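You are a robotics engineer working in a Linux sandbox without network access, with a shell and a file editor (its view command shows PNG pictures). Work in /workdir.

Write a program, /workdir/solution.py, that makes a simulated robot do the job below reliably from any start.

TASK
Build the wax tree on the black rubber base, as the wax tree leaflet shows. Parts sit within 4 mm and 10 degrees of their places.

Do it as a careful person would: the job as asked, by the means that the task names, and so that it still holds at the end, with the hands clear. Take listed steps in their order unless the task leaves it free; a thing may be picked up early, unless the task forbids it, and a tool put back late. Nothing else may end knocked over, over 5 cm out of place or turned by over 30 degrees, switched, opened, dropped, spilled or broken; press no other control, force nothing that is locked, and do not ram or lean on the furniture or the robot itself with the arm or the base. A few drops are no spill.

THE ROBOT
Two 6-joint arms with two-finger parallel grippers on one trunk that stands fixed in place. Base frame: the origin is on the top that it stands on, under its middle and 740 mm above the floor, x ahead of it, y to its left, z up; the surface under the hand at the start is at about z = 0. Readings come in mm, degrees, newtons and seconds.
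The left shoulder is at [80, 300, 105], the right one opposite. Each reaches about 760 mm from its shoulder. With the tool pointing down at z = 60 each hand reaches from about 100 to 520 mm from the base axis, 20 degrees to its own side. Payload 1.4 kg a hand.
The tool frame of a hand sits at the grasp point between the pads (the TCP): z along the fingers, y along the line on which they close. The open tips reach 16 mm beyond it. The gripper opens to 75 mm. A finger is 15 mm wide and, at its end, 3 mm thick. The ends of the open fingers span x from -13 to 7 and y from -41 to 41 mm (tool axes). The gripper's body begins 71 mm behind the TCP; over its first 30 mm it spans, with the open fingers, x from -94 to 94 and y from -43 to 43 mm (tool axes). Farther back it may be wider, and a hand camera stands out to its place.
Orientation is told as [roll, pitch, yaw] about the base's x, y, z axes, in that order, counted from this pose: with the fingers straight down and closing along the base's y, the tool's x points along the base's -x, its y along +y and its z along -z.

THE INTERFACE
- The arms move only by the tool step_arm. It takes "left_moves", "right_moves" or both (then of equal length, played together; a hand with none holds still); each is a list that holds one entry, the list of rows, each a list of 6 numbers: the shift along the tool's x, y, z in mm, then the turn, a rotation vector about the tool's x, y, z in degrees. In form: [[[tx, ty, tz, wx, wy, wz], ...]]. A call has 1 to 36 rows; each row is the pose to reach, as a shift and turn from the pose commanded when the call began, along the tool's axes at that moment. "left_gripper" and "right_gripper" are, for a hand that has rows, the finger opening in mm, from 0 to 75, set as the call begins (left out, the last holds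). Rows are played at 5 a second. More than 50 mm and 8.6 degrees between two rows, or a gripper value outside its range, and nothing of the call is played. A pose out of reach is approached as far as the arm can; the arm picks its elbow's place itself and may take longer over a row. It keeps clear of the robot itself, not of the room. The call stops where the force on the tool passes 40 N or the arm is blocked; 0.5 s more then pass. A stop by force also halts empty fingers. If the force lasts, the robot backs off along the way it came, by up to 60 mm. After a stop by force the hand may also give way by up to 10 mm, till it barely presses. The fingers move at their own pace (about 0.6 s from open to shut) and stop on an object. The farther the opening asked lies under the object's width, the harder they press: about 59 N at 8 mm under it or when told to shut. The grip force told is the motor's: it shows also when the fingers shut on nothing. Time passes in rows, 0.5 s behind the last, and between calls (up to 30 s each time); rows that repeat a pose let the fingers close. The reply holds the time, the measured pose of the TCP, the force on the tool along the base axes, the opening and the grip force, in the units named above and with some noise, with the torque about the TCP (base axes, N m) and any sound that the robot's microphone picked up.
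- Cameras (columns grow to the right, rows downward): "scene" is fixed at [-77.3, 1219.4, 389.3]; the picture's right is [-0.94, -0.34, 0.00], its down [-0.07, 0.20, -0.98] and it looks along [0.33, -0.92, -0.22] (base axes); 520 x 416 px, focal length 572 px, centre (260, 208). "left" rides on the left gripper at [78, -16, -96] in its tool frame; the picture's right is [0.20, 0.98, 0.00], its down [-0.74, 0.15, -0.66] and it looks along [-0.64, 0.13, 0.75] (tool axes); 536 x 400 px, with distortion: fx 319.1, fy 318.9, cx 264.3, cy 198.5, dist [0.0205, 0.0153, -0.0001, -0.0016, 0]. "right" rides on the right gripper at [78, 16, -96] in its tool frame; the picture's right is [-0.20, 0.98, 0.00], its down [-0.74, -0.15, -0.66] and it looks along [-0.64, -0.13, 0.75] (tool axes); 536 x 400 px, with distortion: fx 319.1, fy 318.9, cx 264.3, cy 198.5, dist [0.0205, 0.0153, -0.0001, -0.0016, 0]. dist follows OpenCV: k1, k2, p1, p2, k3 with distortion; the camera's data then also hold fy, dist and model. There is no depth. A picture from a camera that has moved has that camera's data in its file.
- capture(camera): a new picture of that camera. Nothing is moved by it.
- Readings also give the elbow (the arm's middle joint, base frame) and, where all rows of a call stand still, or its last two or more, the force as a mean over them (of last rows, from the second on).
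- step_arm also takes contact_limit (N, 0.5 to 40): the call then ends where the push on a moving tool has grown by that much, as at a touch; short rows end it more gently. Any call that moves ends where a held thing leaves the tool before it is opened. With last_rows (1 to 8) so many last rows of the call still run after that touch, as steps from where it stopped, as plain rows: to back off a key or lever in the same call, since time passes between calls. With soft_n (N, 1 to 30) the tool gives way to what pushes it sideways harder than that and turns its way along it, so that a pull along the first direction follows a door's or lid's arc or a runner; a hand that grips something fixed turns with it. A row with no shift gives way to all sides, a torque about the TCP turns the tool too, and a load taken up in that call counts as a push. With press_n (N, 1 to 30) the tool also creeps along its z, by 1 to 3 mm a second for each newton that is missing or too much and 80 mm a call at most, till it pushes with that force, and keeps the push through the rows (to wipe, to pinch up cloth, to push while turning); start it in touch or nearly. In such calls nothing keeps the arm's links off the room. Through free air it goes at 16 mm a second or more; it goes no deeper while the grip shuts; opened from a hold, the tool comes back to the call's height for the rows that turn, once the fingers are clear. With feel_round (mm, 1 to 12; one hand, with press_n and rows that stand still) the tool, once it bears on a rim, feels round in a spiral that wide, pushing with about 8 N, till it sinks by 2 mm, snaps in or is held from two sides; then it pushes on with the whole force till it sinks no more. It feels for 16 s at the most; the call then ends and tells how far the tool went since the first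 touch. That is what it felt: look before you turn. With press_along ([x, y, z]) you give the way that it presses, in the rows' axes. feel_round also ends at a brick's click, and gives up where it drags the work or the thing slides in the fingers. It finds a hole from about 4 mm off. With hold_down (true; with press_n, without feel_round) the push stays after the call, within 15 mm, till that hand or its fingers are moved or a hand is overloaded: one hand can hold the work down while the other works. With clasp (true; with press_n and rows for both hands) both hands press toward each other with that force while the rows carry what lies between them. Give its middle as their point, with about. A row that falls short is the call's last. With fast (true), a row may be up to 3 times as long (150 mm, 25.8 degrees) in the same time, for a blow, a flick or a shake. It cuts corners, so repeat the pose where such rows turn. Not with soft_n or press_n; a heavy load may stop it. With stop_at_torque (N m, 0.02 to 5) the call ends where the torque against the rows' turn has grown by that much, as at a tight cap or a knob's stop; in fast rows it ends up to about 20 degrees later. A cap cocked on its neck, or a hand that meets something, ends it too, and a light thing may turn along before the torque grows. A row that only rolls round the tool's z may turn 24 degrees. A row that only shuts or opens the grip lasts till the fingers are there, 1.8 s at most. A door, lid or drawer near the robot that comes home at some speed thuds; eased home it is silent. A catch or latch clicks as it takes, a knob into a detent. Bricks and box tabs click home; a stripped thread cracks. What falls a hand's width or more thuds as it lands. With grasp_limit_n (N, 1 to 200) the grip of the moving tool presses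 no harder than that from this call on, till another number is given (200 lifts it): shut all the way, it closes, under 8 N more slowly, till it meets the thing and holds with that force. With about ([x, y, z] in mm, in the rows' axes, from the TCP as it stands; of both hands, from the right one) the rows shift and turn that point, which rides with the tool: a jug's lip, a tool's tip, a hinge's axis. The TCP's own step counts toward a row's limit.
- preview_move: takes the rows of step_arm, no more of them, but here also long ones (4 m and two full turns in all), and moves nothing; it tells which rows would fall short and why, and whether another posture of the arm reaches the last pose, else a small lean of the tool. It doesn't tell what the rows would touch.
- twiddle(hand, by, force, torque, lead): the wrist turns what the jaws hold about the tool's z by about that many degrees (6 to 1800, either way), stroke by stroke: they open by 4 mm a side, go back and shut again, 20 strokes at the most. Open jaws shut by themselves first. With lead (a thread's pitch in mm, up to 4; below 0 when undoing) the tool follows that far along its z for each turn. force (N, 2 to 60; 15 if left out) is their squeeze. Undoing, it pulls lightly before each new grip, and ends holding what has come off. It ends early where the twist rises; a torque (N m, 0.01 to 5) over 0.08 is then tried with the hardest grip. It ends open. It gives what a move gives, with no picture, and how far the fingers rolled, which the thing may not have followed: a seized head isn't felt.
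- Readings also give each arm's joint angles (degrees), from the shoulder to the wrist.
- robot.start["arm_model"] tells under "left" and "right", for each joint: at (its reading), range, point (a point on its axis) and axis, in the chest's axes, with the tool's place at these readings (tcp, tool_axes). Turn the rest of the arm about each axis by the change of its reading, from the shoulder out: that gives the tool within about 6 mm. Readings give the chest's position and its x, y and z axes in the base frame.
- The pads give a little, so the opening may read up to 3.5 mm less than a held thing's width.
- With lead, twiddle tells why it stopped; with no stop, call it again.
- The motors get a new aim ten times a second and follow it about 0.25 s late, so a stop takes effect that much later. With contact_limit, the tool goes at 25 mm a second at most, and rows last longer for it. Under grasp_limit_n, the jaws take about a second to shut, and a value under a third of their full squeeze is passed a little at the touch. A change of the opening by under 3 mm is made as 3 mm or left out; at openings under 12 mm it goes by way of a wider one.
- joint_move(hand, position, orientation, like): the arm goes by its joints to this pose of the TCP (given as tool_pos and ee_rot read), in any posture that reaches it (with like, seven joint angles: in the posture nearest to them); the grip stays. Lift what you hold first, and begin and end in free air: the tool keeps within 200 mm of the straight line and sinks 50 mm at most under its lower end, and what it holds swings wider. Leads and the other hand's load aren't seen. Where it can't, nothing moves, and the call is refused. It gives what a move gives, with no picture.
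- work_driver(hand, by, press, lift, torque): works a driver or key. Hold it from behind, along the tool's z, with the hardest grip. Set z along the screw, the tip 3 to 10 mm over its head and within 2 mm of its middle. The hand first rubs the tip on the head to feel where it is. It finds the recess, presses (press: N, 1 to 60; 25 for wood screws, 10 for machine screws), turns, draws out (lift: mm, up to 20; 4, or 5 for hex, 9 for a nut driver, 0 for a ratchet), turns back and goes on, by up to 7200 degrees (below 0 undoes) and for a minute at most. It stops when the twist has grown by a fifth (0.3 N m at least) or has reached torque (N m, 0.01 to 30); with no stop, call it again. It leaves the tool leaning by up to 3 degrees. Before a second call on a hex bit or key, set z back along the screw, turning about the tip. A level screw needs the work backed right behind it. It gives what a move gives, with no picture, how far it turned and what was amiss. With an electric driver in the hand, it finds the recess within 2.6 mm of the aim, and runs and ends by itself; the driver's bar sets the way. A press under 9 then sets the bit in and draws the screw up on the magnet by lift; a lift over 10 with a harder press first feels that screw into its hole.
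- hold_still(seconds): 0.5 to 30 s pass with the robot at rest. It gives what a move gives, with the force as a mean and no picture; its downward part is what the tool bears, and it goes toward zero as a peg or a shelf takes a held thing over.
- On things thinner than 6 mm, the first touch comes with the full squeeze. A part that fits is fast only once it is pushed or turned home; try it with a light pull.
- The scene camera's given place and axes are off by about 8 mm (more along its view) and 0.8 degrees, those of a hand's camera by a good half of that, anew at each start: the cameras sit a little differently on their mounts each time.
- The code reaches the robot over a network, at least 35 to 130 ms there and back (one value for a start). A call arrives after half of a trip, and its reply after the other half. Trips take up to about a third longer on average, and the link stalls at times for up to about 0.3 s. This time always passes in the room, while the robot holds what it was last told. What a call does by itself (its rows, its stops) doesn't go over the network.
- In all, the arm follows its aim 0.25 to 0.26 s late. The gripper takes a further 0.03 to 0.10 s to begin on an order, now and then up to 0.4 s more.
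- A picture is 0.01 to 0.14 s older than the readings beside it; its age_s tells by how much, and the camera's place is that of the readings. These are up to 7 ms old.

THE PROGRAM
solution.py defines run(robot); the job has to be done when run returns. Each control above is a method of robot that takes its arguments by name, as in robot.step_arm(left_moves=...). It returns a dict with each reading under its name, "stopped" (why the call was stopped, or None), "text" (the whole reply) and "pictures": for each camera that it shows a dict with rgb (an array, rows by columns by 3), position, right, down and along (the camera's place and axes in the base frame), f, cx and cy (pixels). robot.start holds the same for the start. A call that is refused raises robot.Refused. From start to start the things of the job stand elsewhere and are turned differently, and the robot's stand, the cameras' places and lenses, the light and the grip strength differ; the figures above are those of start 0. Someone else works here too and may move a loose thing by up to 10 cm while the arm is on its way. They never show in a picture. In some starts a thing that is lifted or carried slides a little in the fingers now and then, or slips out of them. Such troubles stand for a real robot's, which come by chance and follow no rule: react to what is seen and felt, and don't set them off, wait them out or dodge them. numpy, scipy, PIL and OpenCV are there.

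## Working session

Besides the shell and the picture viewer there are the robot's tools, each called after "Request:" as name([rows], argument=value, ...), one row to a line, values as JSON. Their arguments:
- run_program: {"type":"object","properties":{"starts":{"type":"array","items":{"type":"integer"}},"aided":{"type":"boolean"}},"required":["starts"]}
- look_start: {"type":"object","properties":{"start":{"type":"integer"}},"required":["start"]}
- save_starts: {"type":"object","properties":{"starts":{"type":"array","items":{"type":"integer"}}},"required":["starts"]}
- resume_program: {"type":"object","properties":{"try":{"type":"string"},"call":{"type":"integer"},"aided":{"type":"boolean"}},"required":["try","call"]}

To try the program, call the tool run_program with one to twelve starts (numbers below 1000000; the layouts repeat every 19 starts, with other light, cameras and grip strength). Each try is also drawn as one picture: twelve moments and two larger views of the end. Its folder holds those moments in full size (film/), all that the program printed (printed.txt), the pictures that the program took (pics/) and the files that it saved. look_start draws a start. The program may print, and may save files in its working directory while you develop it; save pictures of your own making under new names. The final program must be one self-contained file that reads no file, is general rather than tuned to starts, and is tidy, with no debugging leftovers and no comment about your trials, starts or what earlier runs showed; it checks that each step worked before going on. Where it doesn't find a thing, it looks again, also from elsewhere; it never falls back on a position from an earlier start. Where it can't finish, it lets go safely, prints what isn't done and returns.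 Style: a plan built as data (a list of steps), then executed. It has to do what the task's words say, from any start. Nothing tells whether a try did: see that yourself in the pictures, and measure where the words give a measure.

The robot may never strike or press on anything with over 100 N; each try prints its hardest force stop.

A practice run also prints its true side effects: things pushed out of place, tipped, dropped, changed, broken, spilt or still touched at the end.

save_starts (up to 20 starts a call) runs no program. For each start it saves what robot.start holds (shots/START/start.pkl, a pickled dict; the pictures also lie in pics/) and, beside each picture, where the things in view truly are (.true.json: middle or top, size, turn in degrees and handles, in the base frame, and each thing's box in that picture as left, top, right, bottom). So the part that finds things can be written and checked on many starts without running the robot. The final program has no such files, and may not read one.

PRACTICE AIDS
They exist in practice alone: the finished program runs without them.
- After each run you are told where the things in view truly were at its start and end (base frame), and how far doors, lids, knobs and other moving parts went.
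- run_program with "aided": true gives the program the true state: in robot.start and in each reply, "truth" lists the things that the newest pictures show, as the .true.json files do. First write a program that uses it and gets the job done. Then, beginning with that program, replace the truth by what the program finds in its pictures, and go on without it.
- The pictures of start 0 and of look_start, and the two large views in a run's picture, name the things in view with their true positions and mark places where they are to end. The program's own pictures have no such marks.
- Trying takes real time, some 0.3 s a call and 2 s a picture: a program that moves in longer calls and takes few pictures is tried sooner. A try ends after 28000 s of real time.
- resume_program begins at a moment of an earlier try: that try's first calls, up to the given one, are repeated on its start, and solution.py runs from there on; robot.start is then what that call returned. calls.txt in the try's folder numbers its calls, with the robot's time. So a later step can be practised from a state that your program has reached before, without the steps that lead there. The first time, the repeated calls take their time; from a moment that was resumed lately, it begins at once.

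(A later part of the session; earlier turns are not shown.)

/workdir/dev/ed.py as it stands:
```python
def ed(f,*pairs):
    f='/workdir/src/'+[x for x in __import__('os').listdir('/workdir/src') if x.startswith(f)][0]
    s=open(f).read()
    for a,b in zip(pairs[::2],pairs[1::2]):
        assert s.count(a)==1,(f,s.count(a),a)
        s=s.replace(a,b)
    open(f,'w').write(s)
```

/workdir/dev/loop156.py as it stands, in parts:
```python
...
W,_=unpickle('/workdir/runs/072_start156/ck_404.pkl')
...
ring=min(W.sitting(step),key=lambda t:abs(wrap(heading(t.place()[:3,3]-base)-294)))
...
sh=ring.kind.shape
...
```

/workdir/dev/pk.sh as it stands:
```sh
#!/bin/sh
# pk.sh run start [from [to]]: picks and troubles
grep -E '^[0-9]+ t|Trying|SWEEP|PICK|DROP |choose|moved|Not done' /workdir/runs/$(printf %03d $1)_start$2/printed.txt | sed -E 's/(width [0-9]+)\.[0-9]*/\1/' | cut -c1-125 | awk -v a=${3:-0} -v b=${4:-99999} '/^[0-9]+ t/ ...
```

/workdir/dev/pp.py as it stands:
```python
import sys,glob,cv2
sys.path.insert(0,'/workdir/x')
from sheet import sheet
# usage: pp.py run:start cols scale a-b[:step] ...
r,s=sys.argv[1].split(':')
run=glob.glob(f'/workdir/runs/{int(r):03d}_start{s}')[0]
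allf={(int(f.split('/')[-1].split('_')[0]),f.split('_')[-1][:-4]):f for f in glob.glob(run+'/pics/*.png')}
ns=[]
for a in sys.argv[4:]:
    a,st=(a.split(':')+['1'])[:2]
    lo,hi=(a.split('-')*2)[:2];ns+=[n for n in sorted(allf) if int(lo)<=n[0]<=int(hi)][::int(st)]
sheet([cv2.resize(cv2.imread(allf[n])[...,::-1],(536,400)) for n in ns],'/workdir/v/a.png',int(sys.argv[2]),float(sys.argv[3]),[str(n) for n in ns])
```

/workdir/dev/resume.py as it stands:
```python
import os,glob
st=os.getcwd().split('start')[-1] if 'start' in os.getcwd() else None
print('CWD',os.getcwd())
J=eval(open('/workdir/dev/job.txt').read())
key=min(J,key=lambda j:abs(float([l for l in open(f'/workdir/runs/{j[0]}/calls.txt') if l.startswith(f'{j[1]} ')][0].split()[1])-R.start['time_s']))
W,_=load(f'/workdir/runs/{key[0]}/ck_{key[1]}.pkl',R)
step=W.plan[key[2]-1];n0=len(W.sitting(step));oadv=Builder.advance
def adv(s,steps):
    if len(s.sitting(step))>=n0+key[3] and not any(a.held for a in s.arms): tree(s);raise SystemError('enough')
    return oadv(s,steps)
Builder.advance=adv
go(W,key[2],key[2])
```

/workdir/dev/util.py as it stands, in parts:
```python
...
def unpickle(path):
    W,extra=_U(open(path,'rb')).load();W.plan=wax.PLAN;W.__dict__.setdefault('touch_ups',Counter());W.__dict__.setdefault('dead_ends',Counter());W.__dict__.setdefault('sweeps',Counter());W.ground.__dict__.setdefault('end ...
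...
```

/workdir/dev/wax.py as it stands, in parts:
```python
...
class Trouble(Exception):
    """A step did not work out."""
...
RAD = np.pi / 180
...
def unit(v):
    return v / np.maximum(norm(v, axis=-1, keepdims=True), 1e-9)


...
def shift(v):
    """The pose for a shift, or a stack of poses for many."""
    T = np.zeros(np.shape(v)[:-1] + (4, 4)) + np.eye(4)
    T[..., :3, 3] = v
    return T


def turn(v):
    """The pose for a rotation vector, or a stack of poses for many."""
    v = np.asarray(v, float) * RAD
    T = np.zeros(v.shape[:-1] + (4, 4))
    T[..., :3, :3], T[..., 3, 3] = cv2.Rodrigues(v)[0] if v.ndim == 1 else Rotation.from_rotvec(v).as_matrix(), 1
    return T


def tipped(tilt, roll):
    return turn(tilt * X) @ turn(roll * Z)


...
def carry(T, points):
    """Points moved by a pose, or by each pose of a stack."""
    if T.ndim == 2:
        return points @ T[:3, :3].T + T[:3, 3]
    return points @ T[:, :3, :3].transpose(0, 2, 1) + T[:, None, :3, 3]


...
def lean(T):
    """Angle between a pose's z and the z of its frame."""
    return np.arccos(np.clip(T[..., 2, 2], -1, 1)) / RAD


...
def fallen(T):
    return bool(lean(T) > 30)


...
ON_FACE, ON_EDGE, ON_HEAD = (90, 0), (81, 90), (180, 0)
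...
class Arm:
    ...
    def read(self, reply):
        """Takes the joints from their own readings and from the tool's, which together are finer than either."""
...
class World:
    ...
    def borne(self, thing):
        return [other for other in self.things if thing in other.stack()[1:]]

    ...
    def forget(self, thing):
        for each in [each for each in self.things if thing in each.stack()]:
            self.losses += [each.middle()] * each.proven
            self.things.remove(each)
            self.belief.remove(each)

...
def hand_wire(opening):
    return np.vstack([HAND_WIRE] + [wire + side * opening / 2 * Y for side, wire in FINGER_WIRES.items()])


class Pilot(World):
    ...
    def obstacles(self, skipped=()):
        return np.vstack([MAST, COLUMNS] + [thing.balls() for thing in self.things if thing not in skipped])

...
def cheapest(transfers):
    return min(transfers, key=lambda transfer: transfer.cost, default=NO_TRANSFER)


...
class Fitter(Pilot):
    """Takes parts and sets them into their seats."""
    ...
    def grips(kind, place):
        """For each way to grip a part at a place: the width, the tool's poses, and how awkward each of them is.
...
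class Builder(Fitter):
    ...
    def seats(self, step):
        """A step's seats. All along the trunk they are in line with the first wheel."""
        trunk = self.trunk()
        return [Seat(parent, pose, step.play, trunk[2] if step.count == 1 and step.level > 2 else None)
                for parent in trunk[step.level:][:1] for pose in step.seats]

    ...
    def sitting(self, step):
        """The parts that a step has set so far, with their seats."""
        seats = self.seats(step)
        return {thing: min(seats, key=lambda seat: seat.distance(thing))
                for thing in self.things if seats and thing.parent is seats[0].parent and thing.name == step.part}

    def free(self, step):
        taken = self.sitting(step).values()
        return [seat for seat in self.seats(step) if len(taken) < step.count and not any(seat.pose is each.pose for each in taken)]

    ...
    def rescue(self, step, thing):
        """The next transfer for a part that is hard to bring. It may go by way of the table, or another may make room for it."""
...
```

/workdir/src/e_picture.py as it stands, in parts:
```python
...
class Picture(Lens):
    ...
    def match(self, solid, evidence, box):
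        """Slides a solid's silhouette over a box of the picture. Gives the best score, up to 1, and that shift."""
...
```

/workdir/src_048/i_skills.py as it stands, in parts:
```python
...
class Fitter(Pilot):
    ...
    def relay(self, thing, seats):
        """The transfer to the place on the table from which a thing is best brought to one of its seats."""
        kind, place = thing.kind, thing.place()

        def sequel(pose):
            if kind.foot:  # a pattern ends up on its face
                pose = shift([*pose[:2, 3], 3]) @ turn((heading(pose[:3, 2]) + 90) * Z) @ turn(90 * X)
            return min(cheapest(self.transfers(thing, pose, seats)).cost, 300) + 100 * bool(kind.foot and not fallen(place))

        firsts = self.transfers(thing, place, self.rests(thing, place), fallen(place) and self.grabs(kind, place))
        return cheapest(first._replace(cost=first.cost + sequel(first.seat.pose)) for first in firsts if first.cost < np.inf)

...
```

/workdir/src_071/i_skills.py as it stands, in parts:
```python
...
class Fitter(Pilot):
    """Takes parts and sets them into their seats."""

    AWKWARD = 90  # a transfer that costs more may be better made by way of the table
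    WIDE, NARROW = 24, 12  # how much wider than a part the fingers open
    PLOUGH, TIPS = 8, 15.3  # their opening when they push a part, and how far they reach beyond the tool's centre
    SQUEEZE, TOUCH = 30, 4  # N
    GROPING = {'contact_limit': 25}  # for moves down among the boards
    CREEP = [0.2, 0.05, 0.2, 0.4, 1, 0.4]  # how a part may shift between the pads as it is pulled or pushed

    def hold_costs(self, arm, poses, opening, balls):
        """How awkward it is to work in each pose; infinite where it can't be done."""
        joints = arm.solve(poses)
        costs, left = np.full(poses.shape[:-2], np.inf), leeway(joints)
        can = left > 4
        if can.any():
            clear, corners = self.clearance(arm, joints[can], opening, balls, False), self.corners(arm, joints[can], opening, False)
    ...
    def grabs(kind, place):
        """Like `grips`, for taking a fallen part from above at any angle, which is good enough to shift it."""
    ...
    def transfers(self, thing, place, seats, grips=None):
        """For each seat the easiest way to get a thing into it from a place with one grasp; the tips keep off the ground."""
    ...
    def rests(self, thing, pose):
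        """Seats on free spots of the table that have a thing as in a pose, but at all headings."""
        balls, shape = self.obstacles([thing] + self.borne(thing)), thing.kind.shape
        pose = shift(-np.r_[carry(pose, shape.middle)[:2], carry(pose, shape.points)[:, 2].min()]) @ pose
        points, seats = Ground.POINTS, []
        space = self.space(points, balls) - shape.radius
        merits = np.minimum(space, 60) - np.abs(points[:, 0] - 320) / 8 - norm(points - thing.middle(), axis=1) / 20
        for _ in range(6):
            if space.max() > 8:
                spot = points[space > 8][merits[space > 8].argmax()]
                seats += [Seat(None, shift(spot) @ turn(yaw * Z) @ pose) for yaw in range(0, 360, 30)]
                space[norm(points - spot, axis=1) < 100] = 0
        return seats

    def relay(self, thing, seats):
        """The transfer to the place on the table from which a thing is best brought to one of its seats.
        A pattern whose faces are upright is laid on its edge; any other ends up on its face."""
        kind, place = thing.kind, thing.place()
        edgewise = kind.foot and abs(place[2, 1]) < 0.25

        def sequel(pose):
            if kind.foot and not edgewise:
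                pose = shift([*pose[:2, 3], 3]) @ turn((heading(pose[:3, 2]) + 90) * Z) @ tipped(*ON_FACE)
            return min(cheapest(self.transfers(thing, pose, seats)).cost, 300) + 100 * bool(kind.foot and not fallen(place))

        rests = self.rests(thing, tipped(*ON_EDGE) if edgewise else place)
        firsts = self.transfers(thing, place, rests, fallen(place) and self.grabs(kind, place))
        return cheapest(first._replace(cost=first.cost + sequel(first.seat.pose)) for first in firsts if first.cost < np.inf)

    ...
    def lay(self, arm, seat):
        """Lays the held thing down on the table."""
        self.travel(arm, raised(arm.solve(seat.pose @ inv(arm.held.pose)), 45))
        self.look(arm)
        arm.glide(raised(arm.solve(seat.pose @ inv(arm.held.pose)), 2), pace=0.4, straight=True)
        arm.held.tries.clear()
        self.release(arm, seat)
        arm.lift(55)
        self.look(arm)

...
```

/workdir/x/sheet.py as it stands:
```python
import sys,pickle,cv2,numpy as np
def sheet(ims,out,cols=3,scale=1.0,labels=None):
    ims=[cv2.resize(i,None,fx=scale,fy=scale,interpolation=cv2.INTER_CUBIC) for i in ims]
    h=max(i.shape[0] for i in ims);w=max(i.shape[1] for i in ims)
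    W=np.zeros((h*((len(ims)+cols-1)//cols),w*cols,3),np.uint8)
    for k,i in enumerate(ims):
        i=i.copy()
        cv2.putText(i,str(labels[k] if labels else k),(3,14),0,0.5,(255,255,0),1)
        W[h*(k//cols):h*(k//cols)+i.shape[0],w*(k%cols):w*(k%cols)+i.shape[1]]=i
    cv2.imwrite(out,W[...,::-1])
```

View /workdir/v/a.png

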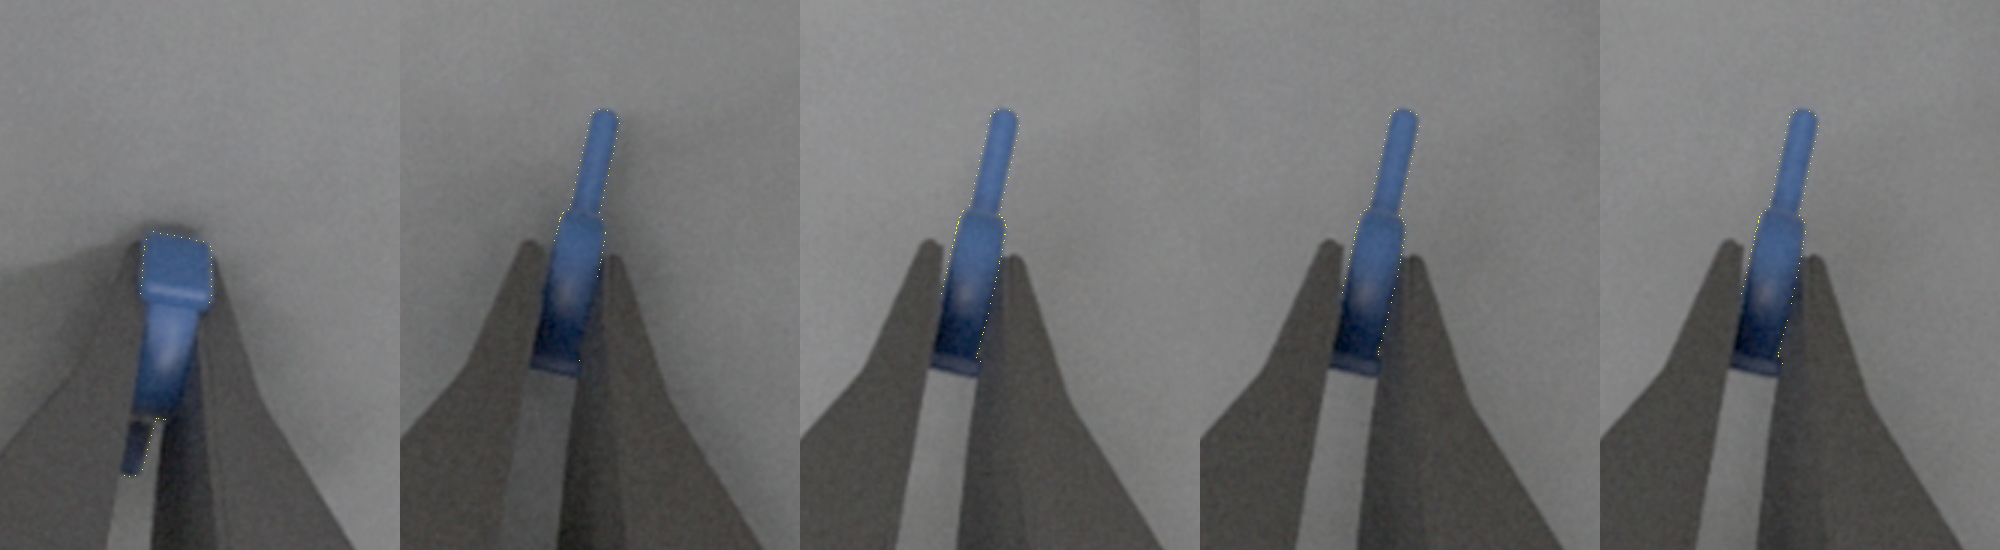

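```bash
cd /workdir/dev; cat > stat_edge.py <<'E'
import glob,re,collections
C=collections.defaultdict(collections.Counter)
for f in sorted(glob.glob('/workdir/runs/0[67]*_start*/printed.txt')):
    L=[l.strip() for l in open(f) if re.match(r'PICK|Trying|choose|TREE|.*!! DROP',l)]
    for i,l in enumerate(L):
        m=re.match(r'PICK (\d+) (\w+) (ring|crescent|drop)\(.* l([\d.]+) .*width ([\d.]+) tilt (-?\d+)',l)
        if m and float(m[4])>30 and i and L[i-1].startswith('choose'):
            relay='relay' in L[i-1]
            nxt=L[i+1] if i+1<len(L) else ''
            out='ok' if nxt.startswith('TREE') else re.sub('ring|crescent|drop','X',nxt[:50]) if nxt.startswith('Try') else 'injected'
            C[('faces' if float(m[5])<10 else 'edges','relay' if relay else 'direct')][out]+=1
            if float(m[5])<10 and not relay: print(f.split('/')[3],L[i-1],l,out)
for k in C: print(k,dict(C[k]))
E
python stat_edge.py; cat drops.py
```

```text
060_start110 choose cost 12  5.4 s PICK 688 right ring(159.1,-406.3,5.9 y50 l56.5 e10 m0) width 6 tilt 26 Trying again: the X sits badly in the hand.
065_start110 choose cost 55  6.0 s PICK 719 right ring(184.6,-510.5,8.1 y79 l88.9 e6 m0) width 6 tilt 47 ok
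066_start115 choose cost 28  6.5 s PICK 659 left ring(312.4,377.5,6.2 y128 l87.8 e9 m0) width 6 tilt 51 ok
067_start123 choose cost 35  20.7 s PICK 314 left ring(160.9,71.8,8.5 y-100 l88.4 e6 m0) width 6 tilt 53 ok
067_start126 choose cost 13  19.9 s PICK 510 right crescent(163.6,-156.4,4.3 y-87 l72.8 e5 m0) width 6 tilt 46 ok
067_start127 choose cost 18  19.6 s PICK 221 left ring(110.3,84.5,8.5 y-141 l87.4 e4 m0) width 6 tilt 59 ok
067_start129 choose cost 15  16.2 s PICK 997 left drop(320.2,316.7,2.4 y85 l73.0 e5 m0) width 6 tilt 46 ok
067_start130 choose cost 13  12.6 s PICK 945 left crescent(212.6,505.6,4.9 y117 l70.5 e3 m0) width 6 tilt 38 ok
067_start133 choose cost 65  24.5 s PICK 369 left ring(322.1,-31.1,8.6 y27 l88.5 e4 m0) width 6 tilt 45 Trying again: the X sits badly in the hand.
067_start133 choose cost 50  12.0 s PICK 407 left ring(278.4,426.5,10.0 y101 l87.7 e5 m0) width 6 tilt 44 Trying again: the fingers did not close on the rin
067_start133 choose cost 48  19.9 s PICK 526 left ring(304.6,252.9,7.2 y-89 l88.0 e10 m0) width 6 tilt 46 Trying again: the X sits badly in the hand.
067_start133 choose cost 39  7.1 s PICK 563 left ring(280.1,426.3,9.8 y97 l86.9 e11 m0) width 6 tilt 46 Trying again: the X sits badly in the hand.
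067_start133 choose cost 47  9.5 s PICK 596 left ring(280.1,426.5,9.5 y100 l88.2 e11 m0) width 6 tilt 46 ok
067_start133 choose cost 23  7.2 s PICK 1267 left drop(309.3,251.0,2.1 y-65 l73.8 e4 m0) width 6 tilt 40 ok
070_start139 choose cost 25  12.8 s PICK 961 left drop(252.4,487.5,1.5 y-40 l73.7 e3 m0) width 6 tilt 38 ok
070_start144 choose cost 39  16.4 s PICK 980 left drop(209.2,182.5,3.8 y-113 l80.2 e4 m0) width 6 tilt 38 ok
('faces', 'relay') {'ok': 62, 'Trying again: stopped in row 6 (right hand): the h': 1, 'Trying again: stopped in row 1 (right hand): the f': 1, 'injected': 1, 'Trying again: stopped in row 9 (left hand): the he': 1}
('edges', 'relay') {'Trying again: the right arm does not reach its goa': 1, 'ok': 45, 'Trying again: the X is not where it should be.': 10, 'Trying again: stopped in row 2 (left hand): the fo': 1, 'Trying again: stopped in row 1 (left hand): the fo': 1, 'Trying again: the X is not where it should ': 1, 'Trying again: stopped in row 3 (left hand): the he': 1, 'Trying again: the fingers did not close on the dro': 1, 'Trying again: stopped in row 1 (right hand): the f': 1}
('faces', 'direct') {'Trying again: the X sits badly in the hand.': 4, 'ok': 11, 'Trying again: the fingers did not close on the rin': 1}
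('edges', 'direct') {'ok': 41, 'Trying again: the X does not find its seat.': 1, 'Trying again: the X is not where it should be.': 1, 'Trying again: the left hand does not come to rest ': 1, 'Trying again: the fingers did not close on the rin': 2, 'Trying again: stopped in row 1 (left hand): the he': 1, 'Trying again: the X sits badly in the hand.': 1}
import random
def with_drops(R,picks,seed):
    """lets the part go late in the lift or early in the carry, at the given fresh picks"""
    rnd=random.Random(seed);opk=Fitter.pick;og=Arm.glide;seen=[];due=[]
    def pick(s,arm,t,g,w):
        fresh=not t.parent and not fallen(t.pose)
        n=sum(len(s.sitting(st)) for st in PLAN)
        opk(s,arm,t,g,w)
        if fresh and n in picks and n not in seen:
            seen.append(n);due[:]=[arm]
    def glide(a,g,*b,**k):
        if due and a is due[0] and a.held:
            due.clear()
            if rnd.random()<.45:
                far=norm((a.poses(g)-a.poses(a.joints))[:3,3])
                og(a,a.joints+min(rnd.uniform(10,70)/far,.8)*(g-a.joints),*b,**k)
            print('   !! DROP',R.n,a.held.name,a.held.place()[:3,3]);a.grip(a.opening+12);raise Trouble('dropped on purpose')
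        og(a,g,*b,**k)
    Fitter.pick=pick;Arm.glide=glide
```

```bash
cd /workdir/dev; python pp.py 71:156 6 0.55 742-790; cat > head156.py <<'E'
from util import *
exec(open('loop156.py').read().split('for yaw')[0])
for yaw in range(0,180,45):
    pose=turn(yaw*Z)@tipped(*ON_HEAD)
    pose=shift(np.r_[[196,519]-carry(pose,sh.middle)[:2],-carry(pose,sh.points)[:,2].min()])@pose
    ring.pose=pose;ring.tries.clear()
    r=W.rescue(step,ring)
    print(yaw,'rescue %.0f'%r.cost,r.seat and (r.seat.parent and r.seat.parent.name, r.thing is ring, r.seat.pose[:3,3].round(),r.width))
E
OMP_NUM_THREADS=1 python head156.py
```

```text
base [374.65 236.69   0.02] [38, -179, 111, -35, -108]
-67.73516660319044
0 rescue inf None
45 rescue inf None
90 rescue inf None
135 rescue inf None
```

View /workdir/v/a.png

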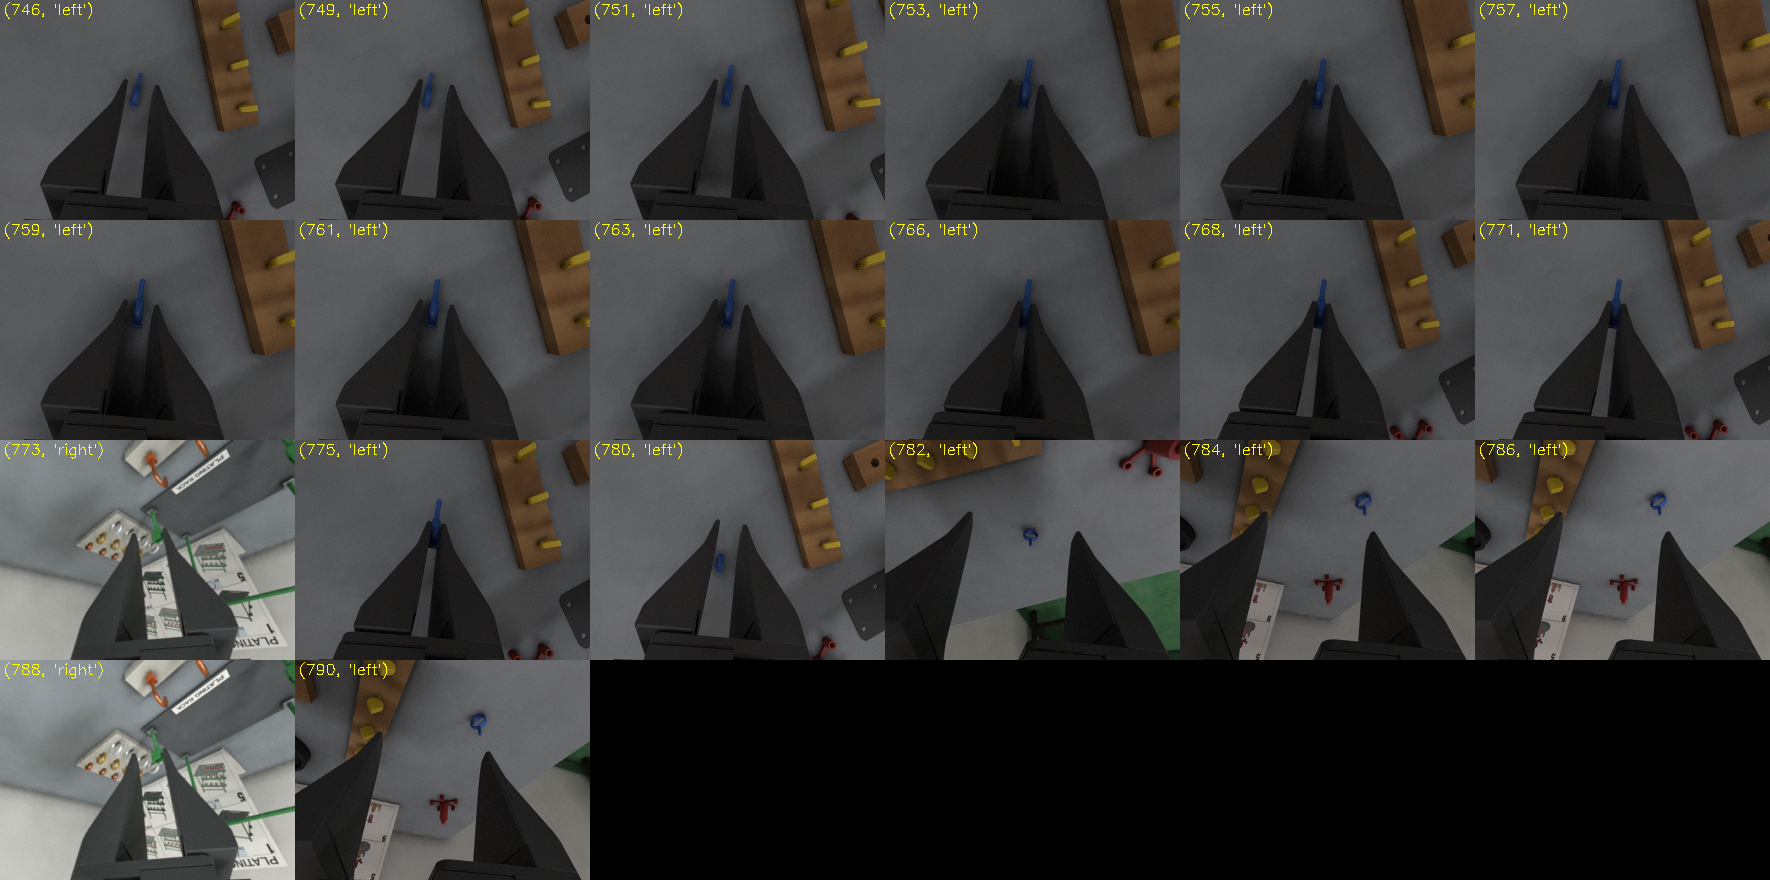

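```bash
cd /workdir/dev; ls -d ../src_071 2>/dev/null; cat > e60.py <<'E'
from ed import ed
ed('i_','''        """Seats on free spots of the table that have a thing as in a pose, but at all headings."""
        balls, shape = self.obstacles([thing] + self.borne(thing)), thing.kind.shape
''','''        """Seats on free spots of the table that have a thing as in a pose, but at all headings.
        A pattern is best taken up from its face, so one whose faces are upright gets a list that topples it."""
        balls, shape = self.obstacles([thing] + self.borne(thing)), thing.kind.shape
        heel = np.arcsin(np.clip(pose[2, 1], -1, 1)) / RAD
        if thing.kind.foot and abs(heel) < self.TOPPLE:
            pose = turn((self.TOPPLE - heel) * unit(np.cross(pose[:3, 1], Z))) @ pose
''',
'''        """The transfer to the place on the table from which a thing is best brought to one of its seats.
        A pattern whose faces are upright is laid on its edge; any other ends up on its face."""
        kind, place = thing.kind, thing.place()
        edgewise = kind.foot and abs(place[2, 1]) < 0.25

        def sequel(pose):
            if kind.foot and not edgewise:
''','''        """The transfer to the place on the table from which a thing is best brought to one of its seats."""
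        kind, place = thing.kind, thing.place()

        def sequel(pose):
            if kind.foot:
''',
'''        rests = self.rests(thing, tipped(*ON_EDGE) if edgewise else place)
        firsts = self.transfers(thing, place, rests, fallen(place) and self.grabs(kind, place))
''','''        firsts = self.transfers(thing, place, self.rests(thing, place), fallen(place) and self.grabs(kind, place))
''',
'''    SQUEEZE, TOUCH = 30, 4  # N
''','''    SQUEEZE, TOUCH = 30, 4  # N
    TOPPLE = 25  # a pattern that heels by this angle falls on its face
''',
'''        """Lays the held thing down on the table."""
''','''        """Lays the held thing down on the table. It may roll over, so it counts as missed till it is seen again."""
''',
'''        arm.held.tries.clear()
''','''        arm.held.tries, arm.held.misses = [], [Z]
''')
E
python e60.py; sed -i 's/so one whose faces are upright gets a list that topples it/so one whose faces are upright is heeled over till it topples/' ../src/i_skills.py; cd ..; sh dev/build.sh; cd dev; OMP_NUM_THREADS=1 python head156.py & OMP_NUM_THREADS=1 python loop156.py; wait
```

```text
../src_071
base [374.65 236.69   0.02] [38, -179, 111, -35, -108]
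-67.73516660319044
0 rescue 90 (None, True, array([187., 520.,  36.]), np.float64(22.100000000000023))
45 rescue 85 (None, True, array([138.,  94.,  36.]), np.float64(22.100000000000023))
90 rescue 90 (None, True, array([187., 520.,  36.]), np.float64(22.099999999999966))
135 rescue 85 (None, True, array([138.,  94.,  36.]), np.float64(22.553057511166145))
base [374.65 236.69   0.02] [38, -179, 111, -35, -108]
-67.73516660319044
0 direct inf None None moves [13. 11. 28. 18.] [999, 999, 999, 999] rescue 90 None True [197. 516.   7.]
30 direct inf None None moves [13. 11. 28. 18.] [999, 999, 999, 999] rescue 90 None True [197. 516.   7.]
60 direct 40 left 45 moves [13. 11. 28. 18.] [136, 79, 90, 74] rescue 40 wheel True [29. 10.  3.]
90 direct 27 left 42 moves [13. 11. 28. 18.] [82, 66, 69, 65] rescue 27 wheel True [29. 10.  3.]
120 direct 96 left 49 moves [13. 11. 28. 18.] [999, 134, 156, 122] rescue 90 None True [197. 516.   7.]
150 direct inf None None moves [13. 11. 28. 18.] [999, 999, 999, 196] rescue 90 None True [197. 516.   7.]
180 direct 62 left 47 moves [13. 11. 28. 18.] [183, 100, 118, 92] rescue 62 wheel True [29. 10.  3.]
210 direct 26 left 42 moves [13. 11. 28. 18.] [94, 65, 68, 64] rescue 26 wheel True [29. 10.  3.]
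240 direct 24 left 42 moves [13. 11. 28. 18.] [76, 64, 66, 62] rescue 24 wheel True [29. 10.  3.]
270 direct 93 left 43 moves [13. 11. 28. 18.] [177, 133, 138, 131] rescue 90 None True [197. 516.   7.]
300 direct inf None None moves [13. 11. 28. 18.] [999, 999, 999, 999] rescue 90 None True [197. 516.   7.]
330 direct inf None None moves [13. 11. 28. 18.] [999, 999, 999, 999] rescue 90 None True [197. 516.   7.]
```

```bash
cd /workdir/dev; cat > face156.py <<'E'
from util import *
exec(open('loop156.py').read().split('for yaw')[0])
for yaw in range(0,360,30):
    pose=turn(yaw*Z)@tipped(*ON_FACE)
    pose=shift(np.r_[[196,519]-carry(pose,sh.middle)[:2],-carry(pose,sh.points)[:,2].min()])@pose
    ring.pose=pose;ring.tries.clear()
    d=cheapest(W.transfers(ring,pose,W.free(step)))
    print(yaw,'direct %.0f'%d.cost,d.arm and (d.arm.side,round(180-lean(d.grasp))))
pose=turn(0*Z)@tipped(*ON_EDGE)
pose=shift(np.r_[[196,519]-carry(pose,sh.middle)[:2],-carry(pose,sh.points)[:,2].min()])@pose
ring.pose=pose
f=W.transfers(ring,pose,W.rests(ring,pose),W.grabs(ring.kind,pose))
print([round(min(x.cost,999)) for x in f])
b=cheapest(f);T=b.seat.pose@b.grasp
print(T,b.width,carry(T,hand_wire(b.width+12))[:,2].min())
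E
OMP_NUM_THREADS=1 python face156.py
```

```text
base [374.65 236.69   0.02] [38, -179, 111, -35, -108]
-67.73516660319044
0 direct inf None
30 direct inf None
60 direct inf None
90 direct inf None
120 direct inf None
150 direct inf None
180 direct inf None
210 direct inf None
240 direct inf None
270 direct inf None
300 direct inf None
330 direct inf None
[5, 6, 6, 7, 10, 9, 8, 4, 3, 3, 3, 4, 3, 4, 5, 4, 8, 9, 9, 6, 3, 3, 3, 3, 10, 12, 8, 11, 11, 11, 8, 4, 4, 4, 5, 6, 9, 8, 10, 13, 10, 6, 3, 3, 7, 13, 9, 7, 12, 15, 14, 10, 6, 3, 3, 3, 3, 3, 4, 6, 8, 10, 9, 7, 7, 10, 6, 5, 7, 6, 5, 5]
[[ -1.     0.     0.   169.89]
 [  0.     0.91   0.42 519.59]
 [  0.     0.42  -0.91  19.34]
 [  0.     0.     0.     1.  ]] 7.5400000000000205 0.5084034320549051
```

```bash
cd /workdir/dev; cat > edges.py <<'E'
import random
def with_edges(R,picks,seed,heads=.5):
    """lays the pattern that is due on its edge (or a ring on its head) at the given fresh picks"""
    rnd=random.Random(seed);omv=Fitter.move;seen=[]
    def move(s,arm,t,g,w,seat):
        n=sum(len(s.sitting(st)) for st in PLAN)
        if not(t.kind.foot and not t.parent and not fallen(t.pose) and n in picks and n not in seen): return omv(s,arm,t,g,w,seat)
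        seen.append(n);s.TOPPLE=0
        try:
            opts=[x for x in s.transfers(t,t.place(),s.rests(t,tipped(*ON_EDGE)),[next(s.grips(t.kind,t.place()))]) if x.cost<150]
            if not opts: print('no edge way');return omv(s,arm,t,g,w,seat)
            omv(s,*rnd.choice(opts)[1:]);how='edge'
            if t.name=='ring' and t in s.things and rnd.random()<heads:
                x=cheapest(s.transfers(t,t.place(),s.rests(t,tipped(150,90)),[next(s.grips(t.kind,t.place()))]))
                if x.cost<250: omv(s,*x[1:]);how='head'
        finally: del s.TOPPLE
        print('   !! DROP',R.n,t.name,how,t.place()[:3,3])
        if t in s.things: s.forget(t)
        raise Trouble('dropped on purpose')
    Fitter.move=move
E
cp resume.py resume_plain.py
sed -i "s|^step=W.plan|exec(open('/workdir/dev/edges.py').read(),globals());with_edges(R,range(30),key[1],key[4])\nstep=W.plan|" resume.py
echo "[('072_start156',354,3,1,1),('072_start156',636,5,1,1),('072_start156',914,7,1,1)]" > job.txt
```

```text
(no output)
```

Request:
resume_program(try="072_start156", call=354, aided=true)

```text
start 156: the program ran to its end; ended at 524 s after 49 calls; force stops 0; side effects: none; picture: runs/073_start156/film.png
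truly, at the start (base frame, mm): rubber sprue base middle [373.0, 230.0, 13.0], turned 76.0 degrees; wax sprue button middle [322.0, 585.0, 21.0], turned 32.0 degrees; wax runner wheel middle [32.0, 469.0, 29.0], turned -107.0 degrees; wax ring pattern middle [293.0, 35.0, 24.0], turned -82.0 degrees; wax ring pattern middle [339.0, 42.0, 24.0], turned -82.0 degrees; wax ring pattern middle [384.0, 48.0, 24.0], turned -82.0 degrees; wax ring pattern middle [430.0, 54.0, 24.0], turned -82.0 degrees; wax runner wheel middle [312.0, 513.0, 29.0], turned -99.0 degrees; wax crescent pattern middle [241.0, 79.0, 20.0], turned -82.0 degrees; wax crescent pattern middle [286.0, 85.0, 20.0], turned -82.0 degrees; wax crescent pattern middle [332.0, 91.0, 20.0], turned -82.0 degrees; wax crescent pattern middle [377.0, 97.0, 20.0], turned -82.0 degrees; wax crescent pattern middle [423.0, 104.0, 20.0], turned -82.0 degrees; wax runner wheel middle [449.0, 561.0, 29.0], turned 12.0 degrees; wax drop pattern middle [165.0, 403.0, 24.0], turned -100.0 degrees; wax drop pattern middle [210.0, 395.0, 24.0], turned -100.0 degrees
truly, at the end (base frame, mm): rubber sprue base middle [373.0, 230.0, 13.0], turned 76.0 degrees; wax sprue button middle [373.0, 230.0, 29.0], turned -67.0 degrees; wax runner wheel middle [32.0, 469.0, 29.0], turned -107.0 degrees; wax ring pattern middle [400.0, 211.0, 60.0], turned 68.0 degrees; wax ring pattern middle [399.0, 247.0, 60.0], turned -55.0 degrees; wax ring pattern middle [342.0, 229.0, 60.0], turned -95.0 degrees; wax ring pattern middle [364.0, 200.0, 60.0], turned -18.0 degrees; wax ring pattern middle [361.0, 260.0, 60.0], turned 14.0 degrees; wax runner wheel middle [372.0, 233.0, 67.0], turned -161.0 degrees; wax crescent pattern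 middle [241.0, 78.0, 20.0], turned -82.0 degrees; wax crescent pattern middle [286.0, 85.0, 20.0], turned -82.0 degrees; wax crescent pattern middle [332.0, 91.0, 20.0], turned -82.0 degrees; wax crescent pattern middle [377.0, 97.0, 20.0], turned -82.0 degrees; wax crescent pattern middle [423.0, 104.0, 20.0], turned -82.0 degrees; wax runner wheel middle [449.0, 561.0, 29.0], turned 12.0 degrees; wax drop pattern middle [165.0, 403.0, 24.0], turned -100.0 degrees
```

```bash
cd /workdir/dev; grep -E 'no edge|PICK|DROP' ../runs/073_start156/printed.txt; cat > t1.py <<'E'
from util import *
for n in 354,636,914:
    W,_=unpickle(f'/workdir/runs/072_start156/ck_{n}.pkl')
    t=[t for t in W.things if t.kind.foot and not t.parent and t.name=={354:'ring',636:'crescent',914:'drop'}[n]][0]
    W.TOPPLE=0
    for tilt in 81,70,60:
        print(n,tilt,sorted(round(min(999,x.cost)) for x in W.transfers(t,t.place(),W.rests(t,tipped(tilt,90)),[next(W.grips(t.kind,t.place()))]))[:12])
E
OMP_NUM_THREADS=1 python t1.py
```

```text
PICK 354 left ring(298.6,39.5,5.0 y99 l0.1 e10 m0) width 6 tilt 50
354 81 [18, 19, 19, 20, 22, 22, 22, 22, 23, 24, 25, 25]
354 70 [7, 7, 7, 8, 8, 8, 9, 9, 9, 10, 10, 10]
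354 60 [4, 4, 5, 5, 6, 6, 6, 6, 6, 6, 6, 6]
636 81 [23, 24, 25, 25, 25, 28, 29, 30, 31, 31, 32, 32]
636 70 [8, 8, 8, 9, 9, 9, 9, 9, 9, 10, 10, 10]
636 60 [4, 4, 4, 5, 5, 5, 5, 5, 5, 5, 6, 6]
914 81 [21, 21, 21, 21, 21, 21, 22, 22, 22, 23, 24, 24]
914 70 [7, 7, 7, 7, 7, 7, 7, 7, 7, 7, 7, 7]
914 60 [4, 4, 4, 4, 4, 4, 4, 4, 4, 4, 4, 4]
```

```bash
cd /workdir/dev; grep -vE '^ +(nudge|error|in seat)' ../runs/073_start156/printed.txt | cut -c1-170 | head -50
```

```text
CWD /workdir/runs/073_start156
CHECKPOINT 354
TREE bu +0/0 | wh -3/0 | ri -6/1 -1/0 +2/3 -5/7
choose cost 8  0.0 s
PICK 354 left ring(298.6,39.5,5.0 y99 l0.1 e10 m0) width 6 tilt 50
   !! 355 ["right joints allow a turn about the tool's z of: [100.0, -100.0]"]
      glide right [ 62. -28. 110.  84.   0.   0.] err [ 0.17 -0.09  0.09 -0.29  0.32 -0.09] [ 123. -154.  189.] F [1.2 0.2 0.6]
      glide right [ -0. -43. 110.  84.   0.   0.] err [-0.78 -0.14  0.83 -0.65 -0.47  0.11] [ 192. -301.  223.] F [-0.1  0.2 -2.2]
      glide right [ -0. -28. 110.  84.   0.   0.] err [-0.11  0.06 -0.5   0.3   0.18 -0.6 ] [ 219. -297.  193.] F [ 0.  -0.3  0.4]
   !! 358 ["left joints allow a turn about the tool's z of: [180.0, -60.0]"]
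      glide left [-20.   7.  87.  70.  18. -57.] err [-0.06  0.07 -0.08 -0.27  0.07 -0.22] [392. 206. 172.] F [0.3 0.  0. ]
      glide left [-36.  -8. 127.  21. -34.  35.] err [-0.   -0.08 -0.05 -0.49  0.04  0.22] [299.  46. 104.] F [ 0.1 -0.5  0.2]
360 t483.8 look l ri1.00/24/1
      glide left [-36.  -6. 133.  13. -34.  35.] err [ 0.01 -0.44  0.13 -0.16 -0.04  0.19] [297.  47.  72.] F [-0.9  0.8 -0.4]
362 t485.6 look l cr1.00/45/2 cr1.00/66/6 ri0.94/64/3
      glide left [-36.  -2. 137.   5. -34.  35.] err [-0.16 -0.07 -0.05 -0.21  0.03  0.14] [298.  46.  42.] F [ 0.7 -0.2  0.4]
364 t487.4 look l cr0.77/99/3 cr0.94/119/10 cr0.96/122/11 ri1.00/51/1
366 t488.5 look l cr0.80/99/2 cr0.98/118/7 cr0.98/118/8 ri1.00/60/3
      grip (0,) 7.8 30.9
368 t490.4 look l cr0.78/100/2 cr0.97/113/9 cr0.97/121/10
      glide left [-36.  -8. 128.  20. -33.  35.] err [ 0.13  0.02 -0.01  0.26 -0.11  0.19] [297.  47.  93.] F [ 0.5  0.8 -1.2]
370 t492.9 look l ri*0.98/64/1
in hand [ 0.75  0.04  1.    1.06 -2.24 -0.43]
Trying again: the ring sits badly in the hand.
      grip (0,) 7.8 30.4
374 t494.7 look l ri*1.00/72/0~5
376 t495.5 look r 
CHECKPOINT 376
TREE bu +0/0 | wh -3/0 | ri -6/1 -1/0 +2/3 -5/7
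      glide left [-16. -13. 102.  47. -18.  22.] err [ 0.1   0.03 -0.13  0.22 -0.25  0.03] [377. 181. 228.] F [ 0.4  0.2 -0.6]
      glide left [  5.  -5. 115.  42. -38.  52.] err [ 0.25 -0.01 -0.02  0.02  0.06  0.22] [394. 264. 129.] F [-0.9  0.   0.3]
379 t501.1 look l wh0.89/58/1 ri*0.98/70/1 ri1.00/66/2 ri0.97/73/3 le1.00/65/2 cr0.95/23/1
      glide right [ -0. -43. 109.  84.   0.  -1.] err [ 0.11  0.2   0.89 -0.7  -0.49  0.5 ] [ 193. -298.  223.] F [-0.6  0.8 -2.3]
      glide right [ 54. -28. 110.  84.   0.   0.] err [-0.07  0.32 -0.52  0.86  0.59 -0.69] [ 142. -168.  191.] F [0.4 0.  1. ]
      glide right [ 54.  10. 109.   6.   0.   0.] err [ 0.34 -0.36 -0.87  0.28 -0.09  1.11] [330. 108. 143.] F [0.8 1.4 0.7]
383 t511.9 look l wh0.91/56/1 ri*0.99/72/1 ri1.00/66/1 ri0.96/71/2 le1.00/65/0 cr0.96/23/1
384 t511.9 look r wh0.98/87/2 le1.00/79/1 ri1.00/76/6 cr0.85/20/5 ri1.00/29/1 ri1.00/39/3 ri1.00/27/1 ri*0.73/48/12 dr0.94/16/1
      glide left [  5.  -4. 123.  31. -39.  52.] err [ 0.13  0.05 -0.14  0.3   0.15  0.29] [395. 262.  90.] F [-1.1  0.8 -0.1]
386 t513.9 look l wh0.95/189/2 ri0.96/136/6 ri0.98/62/1 ri*0.98/70/4 ri0.96/79/4 ri0.96/50/4 le1.00/46/4 cr0.79/19/1
387 t513.9 look r wh0.94/89/2 le1.00/79/4 ri0.99/67/7 cr0.85/20/5 ri1.00/30/2 ri1.00/40/2 ri1.00/27/0 dr1.00/16/0
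389 t515.2 look l wh0.93/201/0 ri0.92/144/2 ri0.98/61/2 ri*1.00/70/3 ri0.96/73/4 ri1.00/46/3 le1.00/43/2 cr0.82/18/2
390 t515.2 look r wh0.93/88/1 le1.00/79/2 ri1.00/67/5 cr0.86/22/4 ri1.00/32/1 ri1.00/40/2 ri1.00/27/0 dr1.00/16/0
392 t516.5 look l wh0.92/195/0 ri0.94/143/3 ri0.98/58/1 ri*0.98/71/3 ri0.96/78/3 ri0.98/49/5 le1.00/46/2 cr0.84/20/2
393 t516.5 look r wh0.92/89/1 le1.00/79/1 ri0.97/66/5 cr0.86/22/3 ri0.97/32/1 ri1.00/39/2 ri1.00/30/1 dr1.00/16/0
      SINK 7.8 [-0.07  1.42  0.01  0.03  0.01  0.06] F [-0.1 -0.2 -1.1]
395 t518.3 look l wh0.93/222/3 ri0.88/141/20 ri0.96/57/25 ri*1.00/57/2 ri0.91/73/11 0.98/49/116 0.98/49/25 ri0.98/49/8 le1.00/38/1 cr0.72/34/2
396 t518.3 look r wh0.97/90/6 le1.00/79/1 ri0.98/63/6 cr0.86/21/2 ri0.79/24/4 ri1.00/39/17 ri1.00/18/2 ri*0.65/17/2 dr1.00/16/0
      grip (np.float64(11.1),) 10.8 0.0
      grip (np.float64(19.8),) 19.8 0.0
399 t520.9 look l wh0.96/218/1 ri0.92/133/16 ri0.96/59/15 ri0.88/77/3 ri0.91/76/11 ri0.81/20/3 le1.00/45/1 cr0.69/32/2
```

```bash
cd /workdir/dev; sed -i 's/omv(s,\*rnd.choice(opts)\[1:\])/omv(s,*rnd.choice([x for x in opts if x.cost<cheapest(opts).cost+8])[1:])/' edges.py; grep -n rnd.choice edges.py
```

```text
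12:            omv(s,*rnd.choice([x for x in opts if x.cost<cheapest(opts).cost+8])[1:]);how='edge'
```

Request:
resume_program(try="072_start156", call=354, aided=true)

```text
start 156: the program ran to its end; ended at 845 s after 234 calls; force stops 0; side effects: none; picture: runs/074_start156/film.png
truly, at the start (base frame, mm): rubber sprue base middle [373.0, 230.0, 13.0], turned 76.0 degrees; wax sprue button middle [322.0, 585.0, 21.0], turned 32.0 degrees; wax runner wheel middle [32.0, 469.0, 29.0], turned -107.0 degrees; wax ring pattern middle [293.0, 35.0, 24.0], turned -82.0 degrees; wax ring pattern middle [339.0, 42.0, 24.0], turned -82.0 degrees; wax ring pattern middle [384.0, 48.0, 24.0], turned -82.0 degrees; wax ring pattern middle [430.0, 54.0, 24.0], turned -82.0 degrees; wax runner wheel middle [312.0, 513.0, 29.0], turned -99.0 degrees; wax crescent pattern middle [241.0, 79.0, 20.0], turned -82.0 degrees; wax crescent pattern middle [286.0, 85.0, 20.0], turned -82.0 degrees; wax crescent pattern middle [332.0, 91.0, 20.0], turned -82.0 degrees; wax crescent pattern middle [377.0, 97.0, 20.0], turned -82.0 degrees; wax crescent pattern middle [423.0, 104.0, 20.0], turned -82.0 degrees; wax runner wheel middle [449.0, 561.0, 29.0], turned 12.0 degrees; wax drop pattern middle [165.0, 403.0, 24.0], turned -100.0 degrees; wax drop pattern middle [210.0, 395.0, 24.0], turned -100.0 degrees
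truly, at the end (base frame, mm): rubber sprue base middle [373.0, 230.0, 13.0], turned 76.0 degrees; wax sprue button middle [373.0, 230.0, 29.0], turned -68.0 degrees; wax runner wheel middle [32.0, 469.0, 29.0], turned -107.0 degrees; wax ring pattern middle [399.0, 210.0, 60.0], turned 66.0 degrees; wax ring pattern middle [364.0, 260.0, 60.0], turned -160.0 degrees; wax ring pattern middle [343.0, 229.0, 60.0], turned -96.0 degrees; wax ring pattern middle [363.0, 200.0, 60.0], turned -19.0 degrees; wax ring pattern middle [399.0, 250.0, 60.0], turned -60.0 degrees; wax runner wheel middle [373.0, 233.0, 67.0], turned -163.0 degrees; wax crescent pattern middle [241.0, 78.0, 20.0], turned -82.0 degrees; wax crescent pattern middle [286.0, 85.0, 20.0], turned -82.0 degrees; wax crescent pattern middle [332.0, 91.0, 20.0], turned -82.0 degrees; wax crescent pattern middle [377.0, 97.0, 20.0], turned -82.0 degrees; wax crescent pattern middle [423.0, 104.0, 20.0], turned -82.0 degrees; wax runner wheel middle [449.0, 561.0, 29.0], turned 12.0 degrees; wax drop pattern middle [165.0, 403.0, 24.0], turned -100.0 degrees
```

```bash
cd /workdir/dev; sh pk.sh 74 156; grep TREE ../runs/074_start156/printed.txt | tail -1
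```

```text
PICK 354 left ring(298.6,39.5,5.0 y99 l0.1 e10 m0) width 6 tilt 45 8 0.0
372 Trying again: stopped in row 21 (left hand): the held thing left the tool; the commanded pose is now the measured one. 
PICK 386 left ring(233.1,548.8,9.0 y108 l87.9 e2 m0) width 6 tilt -88 96 relay
PICK 409 left ring(241.2,517.8,11.7 y-87 l89.4 e6 m0) width 6 tilt 45 39 5.2
430 Trying again: the ring sits badly in the hand. 
PICK 443 left ring(287.7,307.7,-0.9 y155 l45.0 e8 m0) width 18 tilt 45 141 relay
445 Trying again: the ring is not where it should be. 
PICK 451 left ring(287.9,307.5,-1.7 y155 l45.0 e8 m0) width 23 tilt 54 149 relay
455 Trying again: the ring is not where it should be. 
460    !! SWEEP 460 ring(289.2,306.2,-3.0 y151 l44.1 e8 m0) (-27, 'left', array([308., 335.,  17.]), array([288., 259.,  17.]), 1 
PICK 471 left ring(264.7,240.2,2.5 y95 l85.8 e2 m0) width 23 tilt -96 115 relay
PICK 493 left ring(365.6,267.2,41.0 y-166 l7.8 e15 m0) width 6 tilt 10 18 6.5
PICK 541 left ring(236.2,492.8,4.0 y-116 l87.6 e3 m0) width 22 tilt 52 50 6.1
TREE bu -0/0 | wh +2/0 | ri -5/6 -1/2 +13/3 -5/7 +4/1
```

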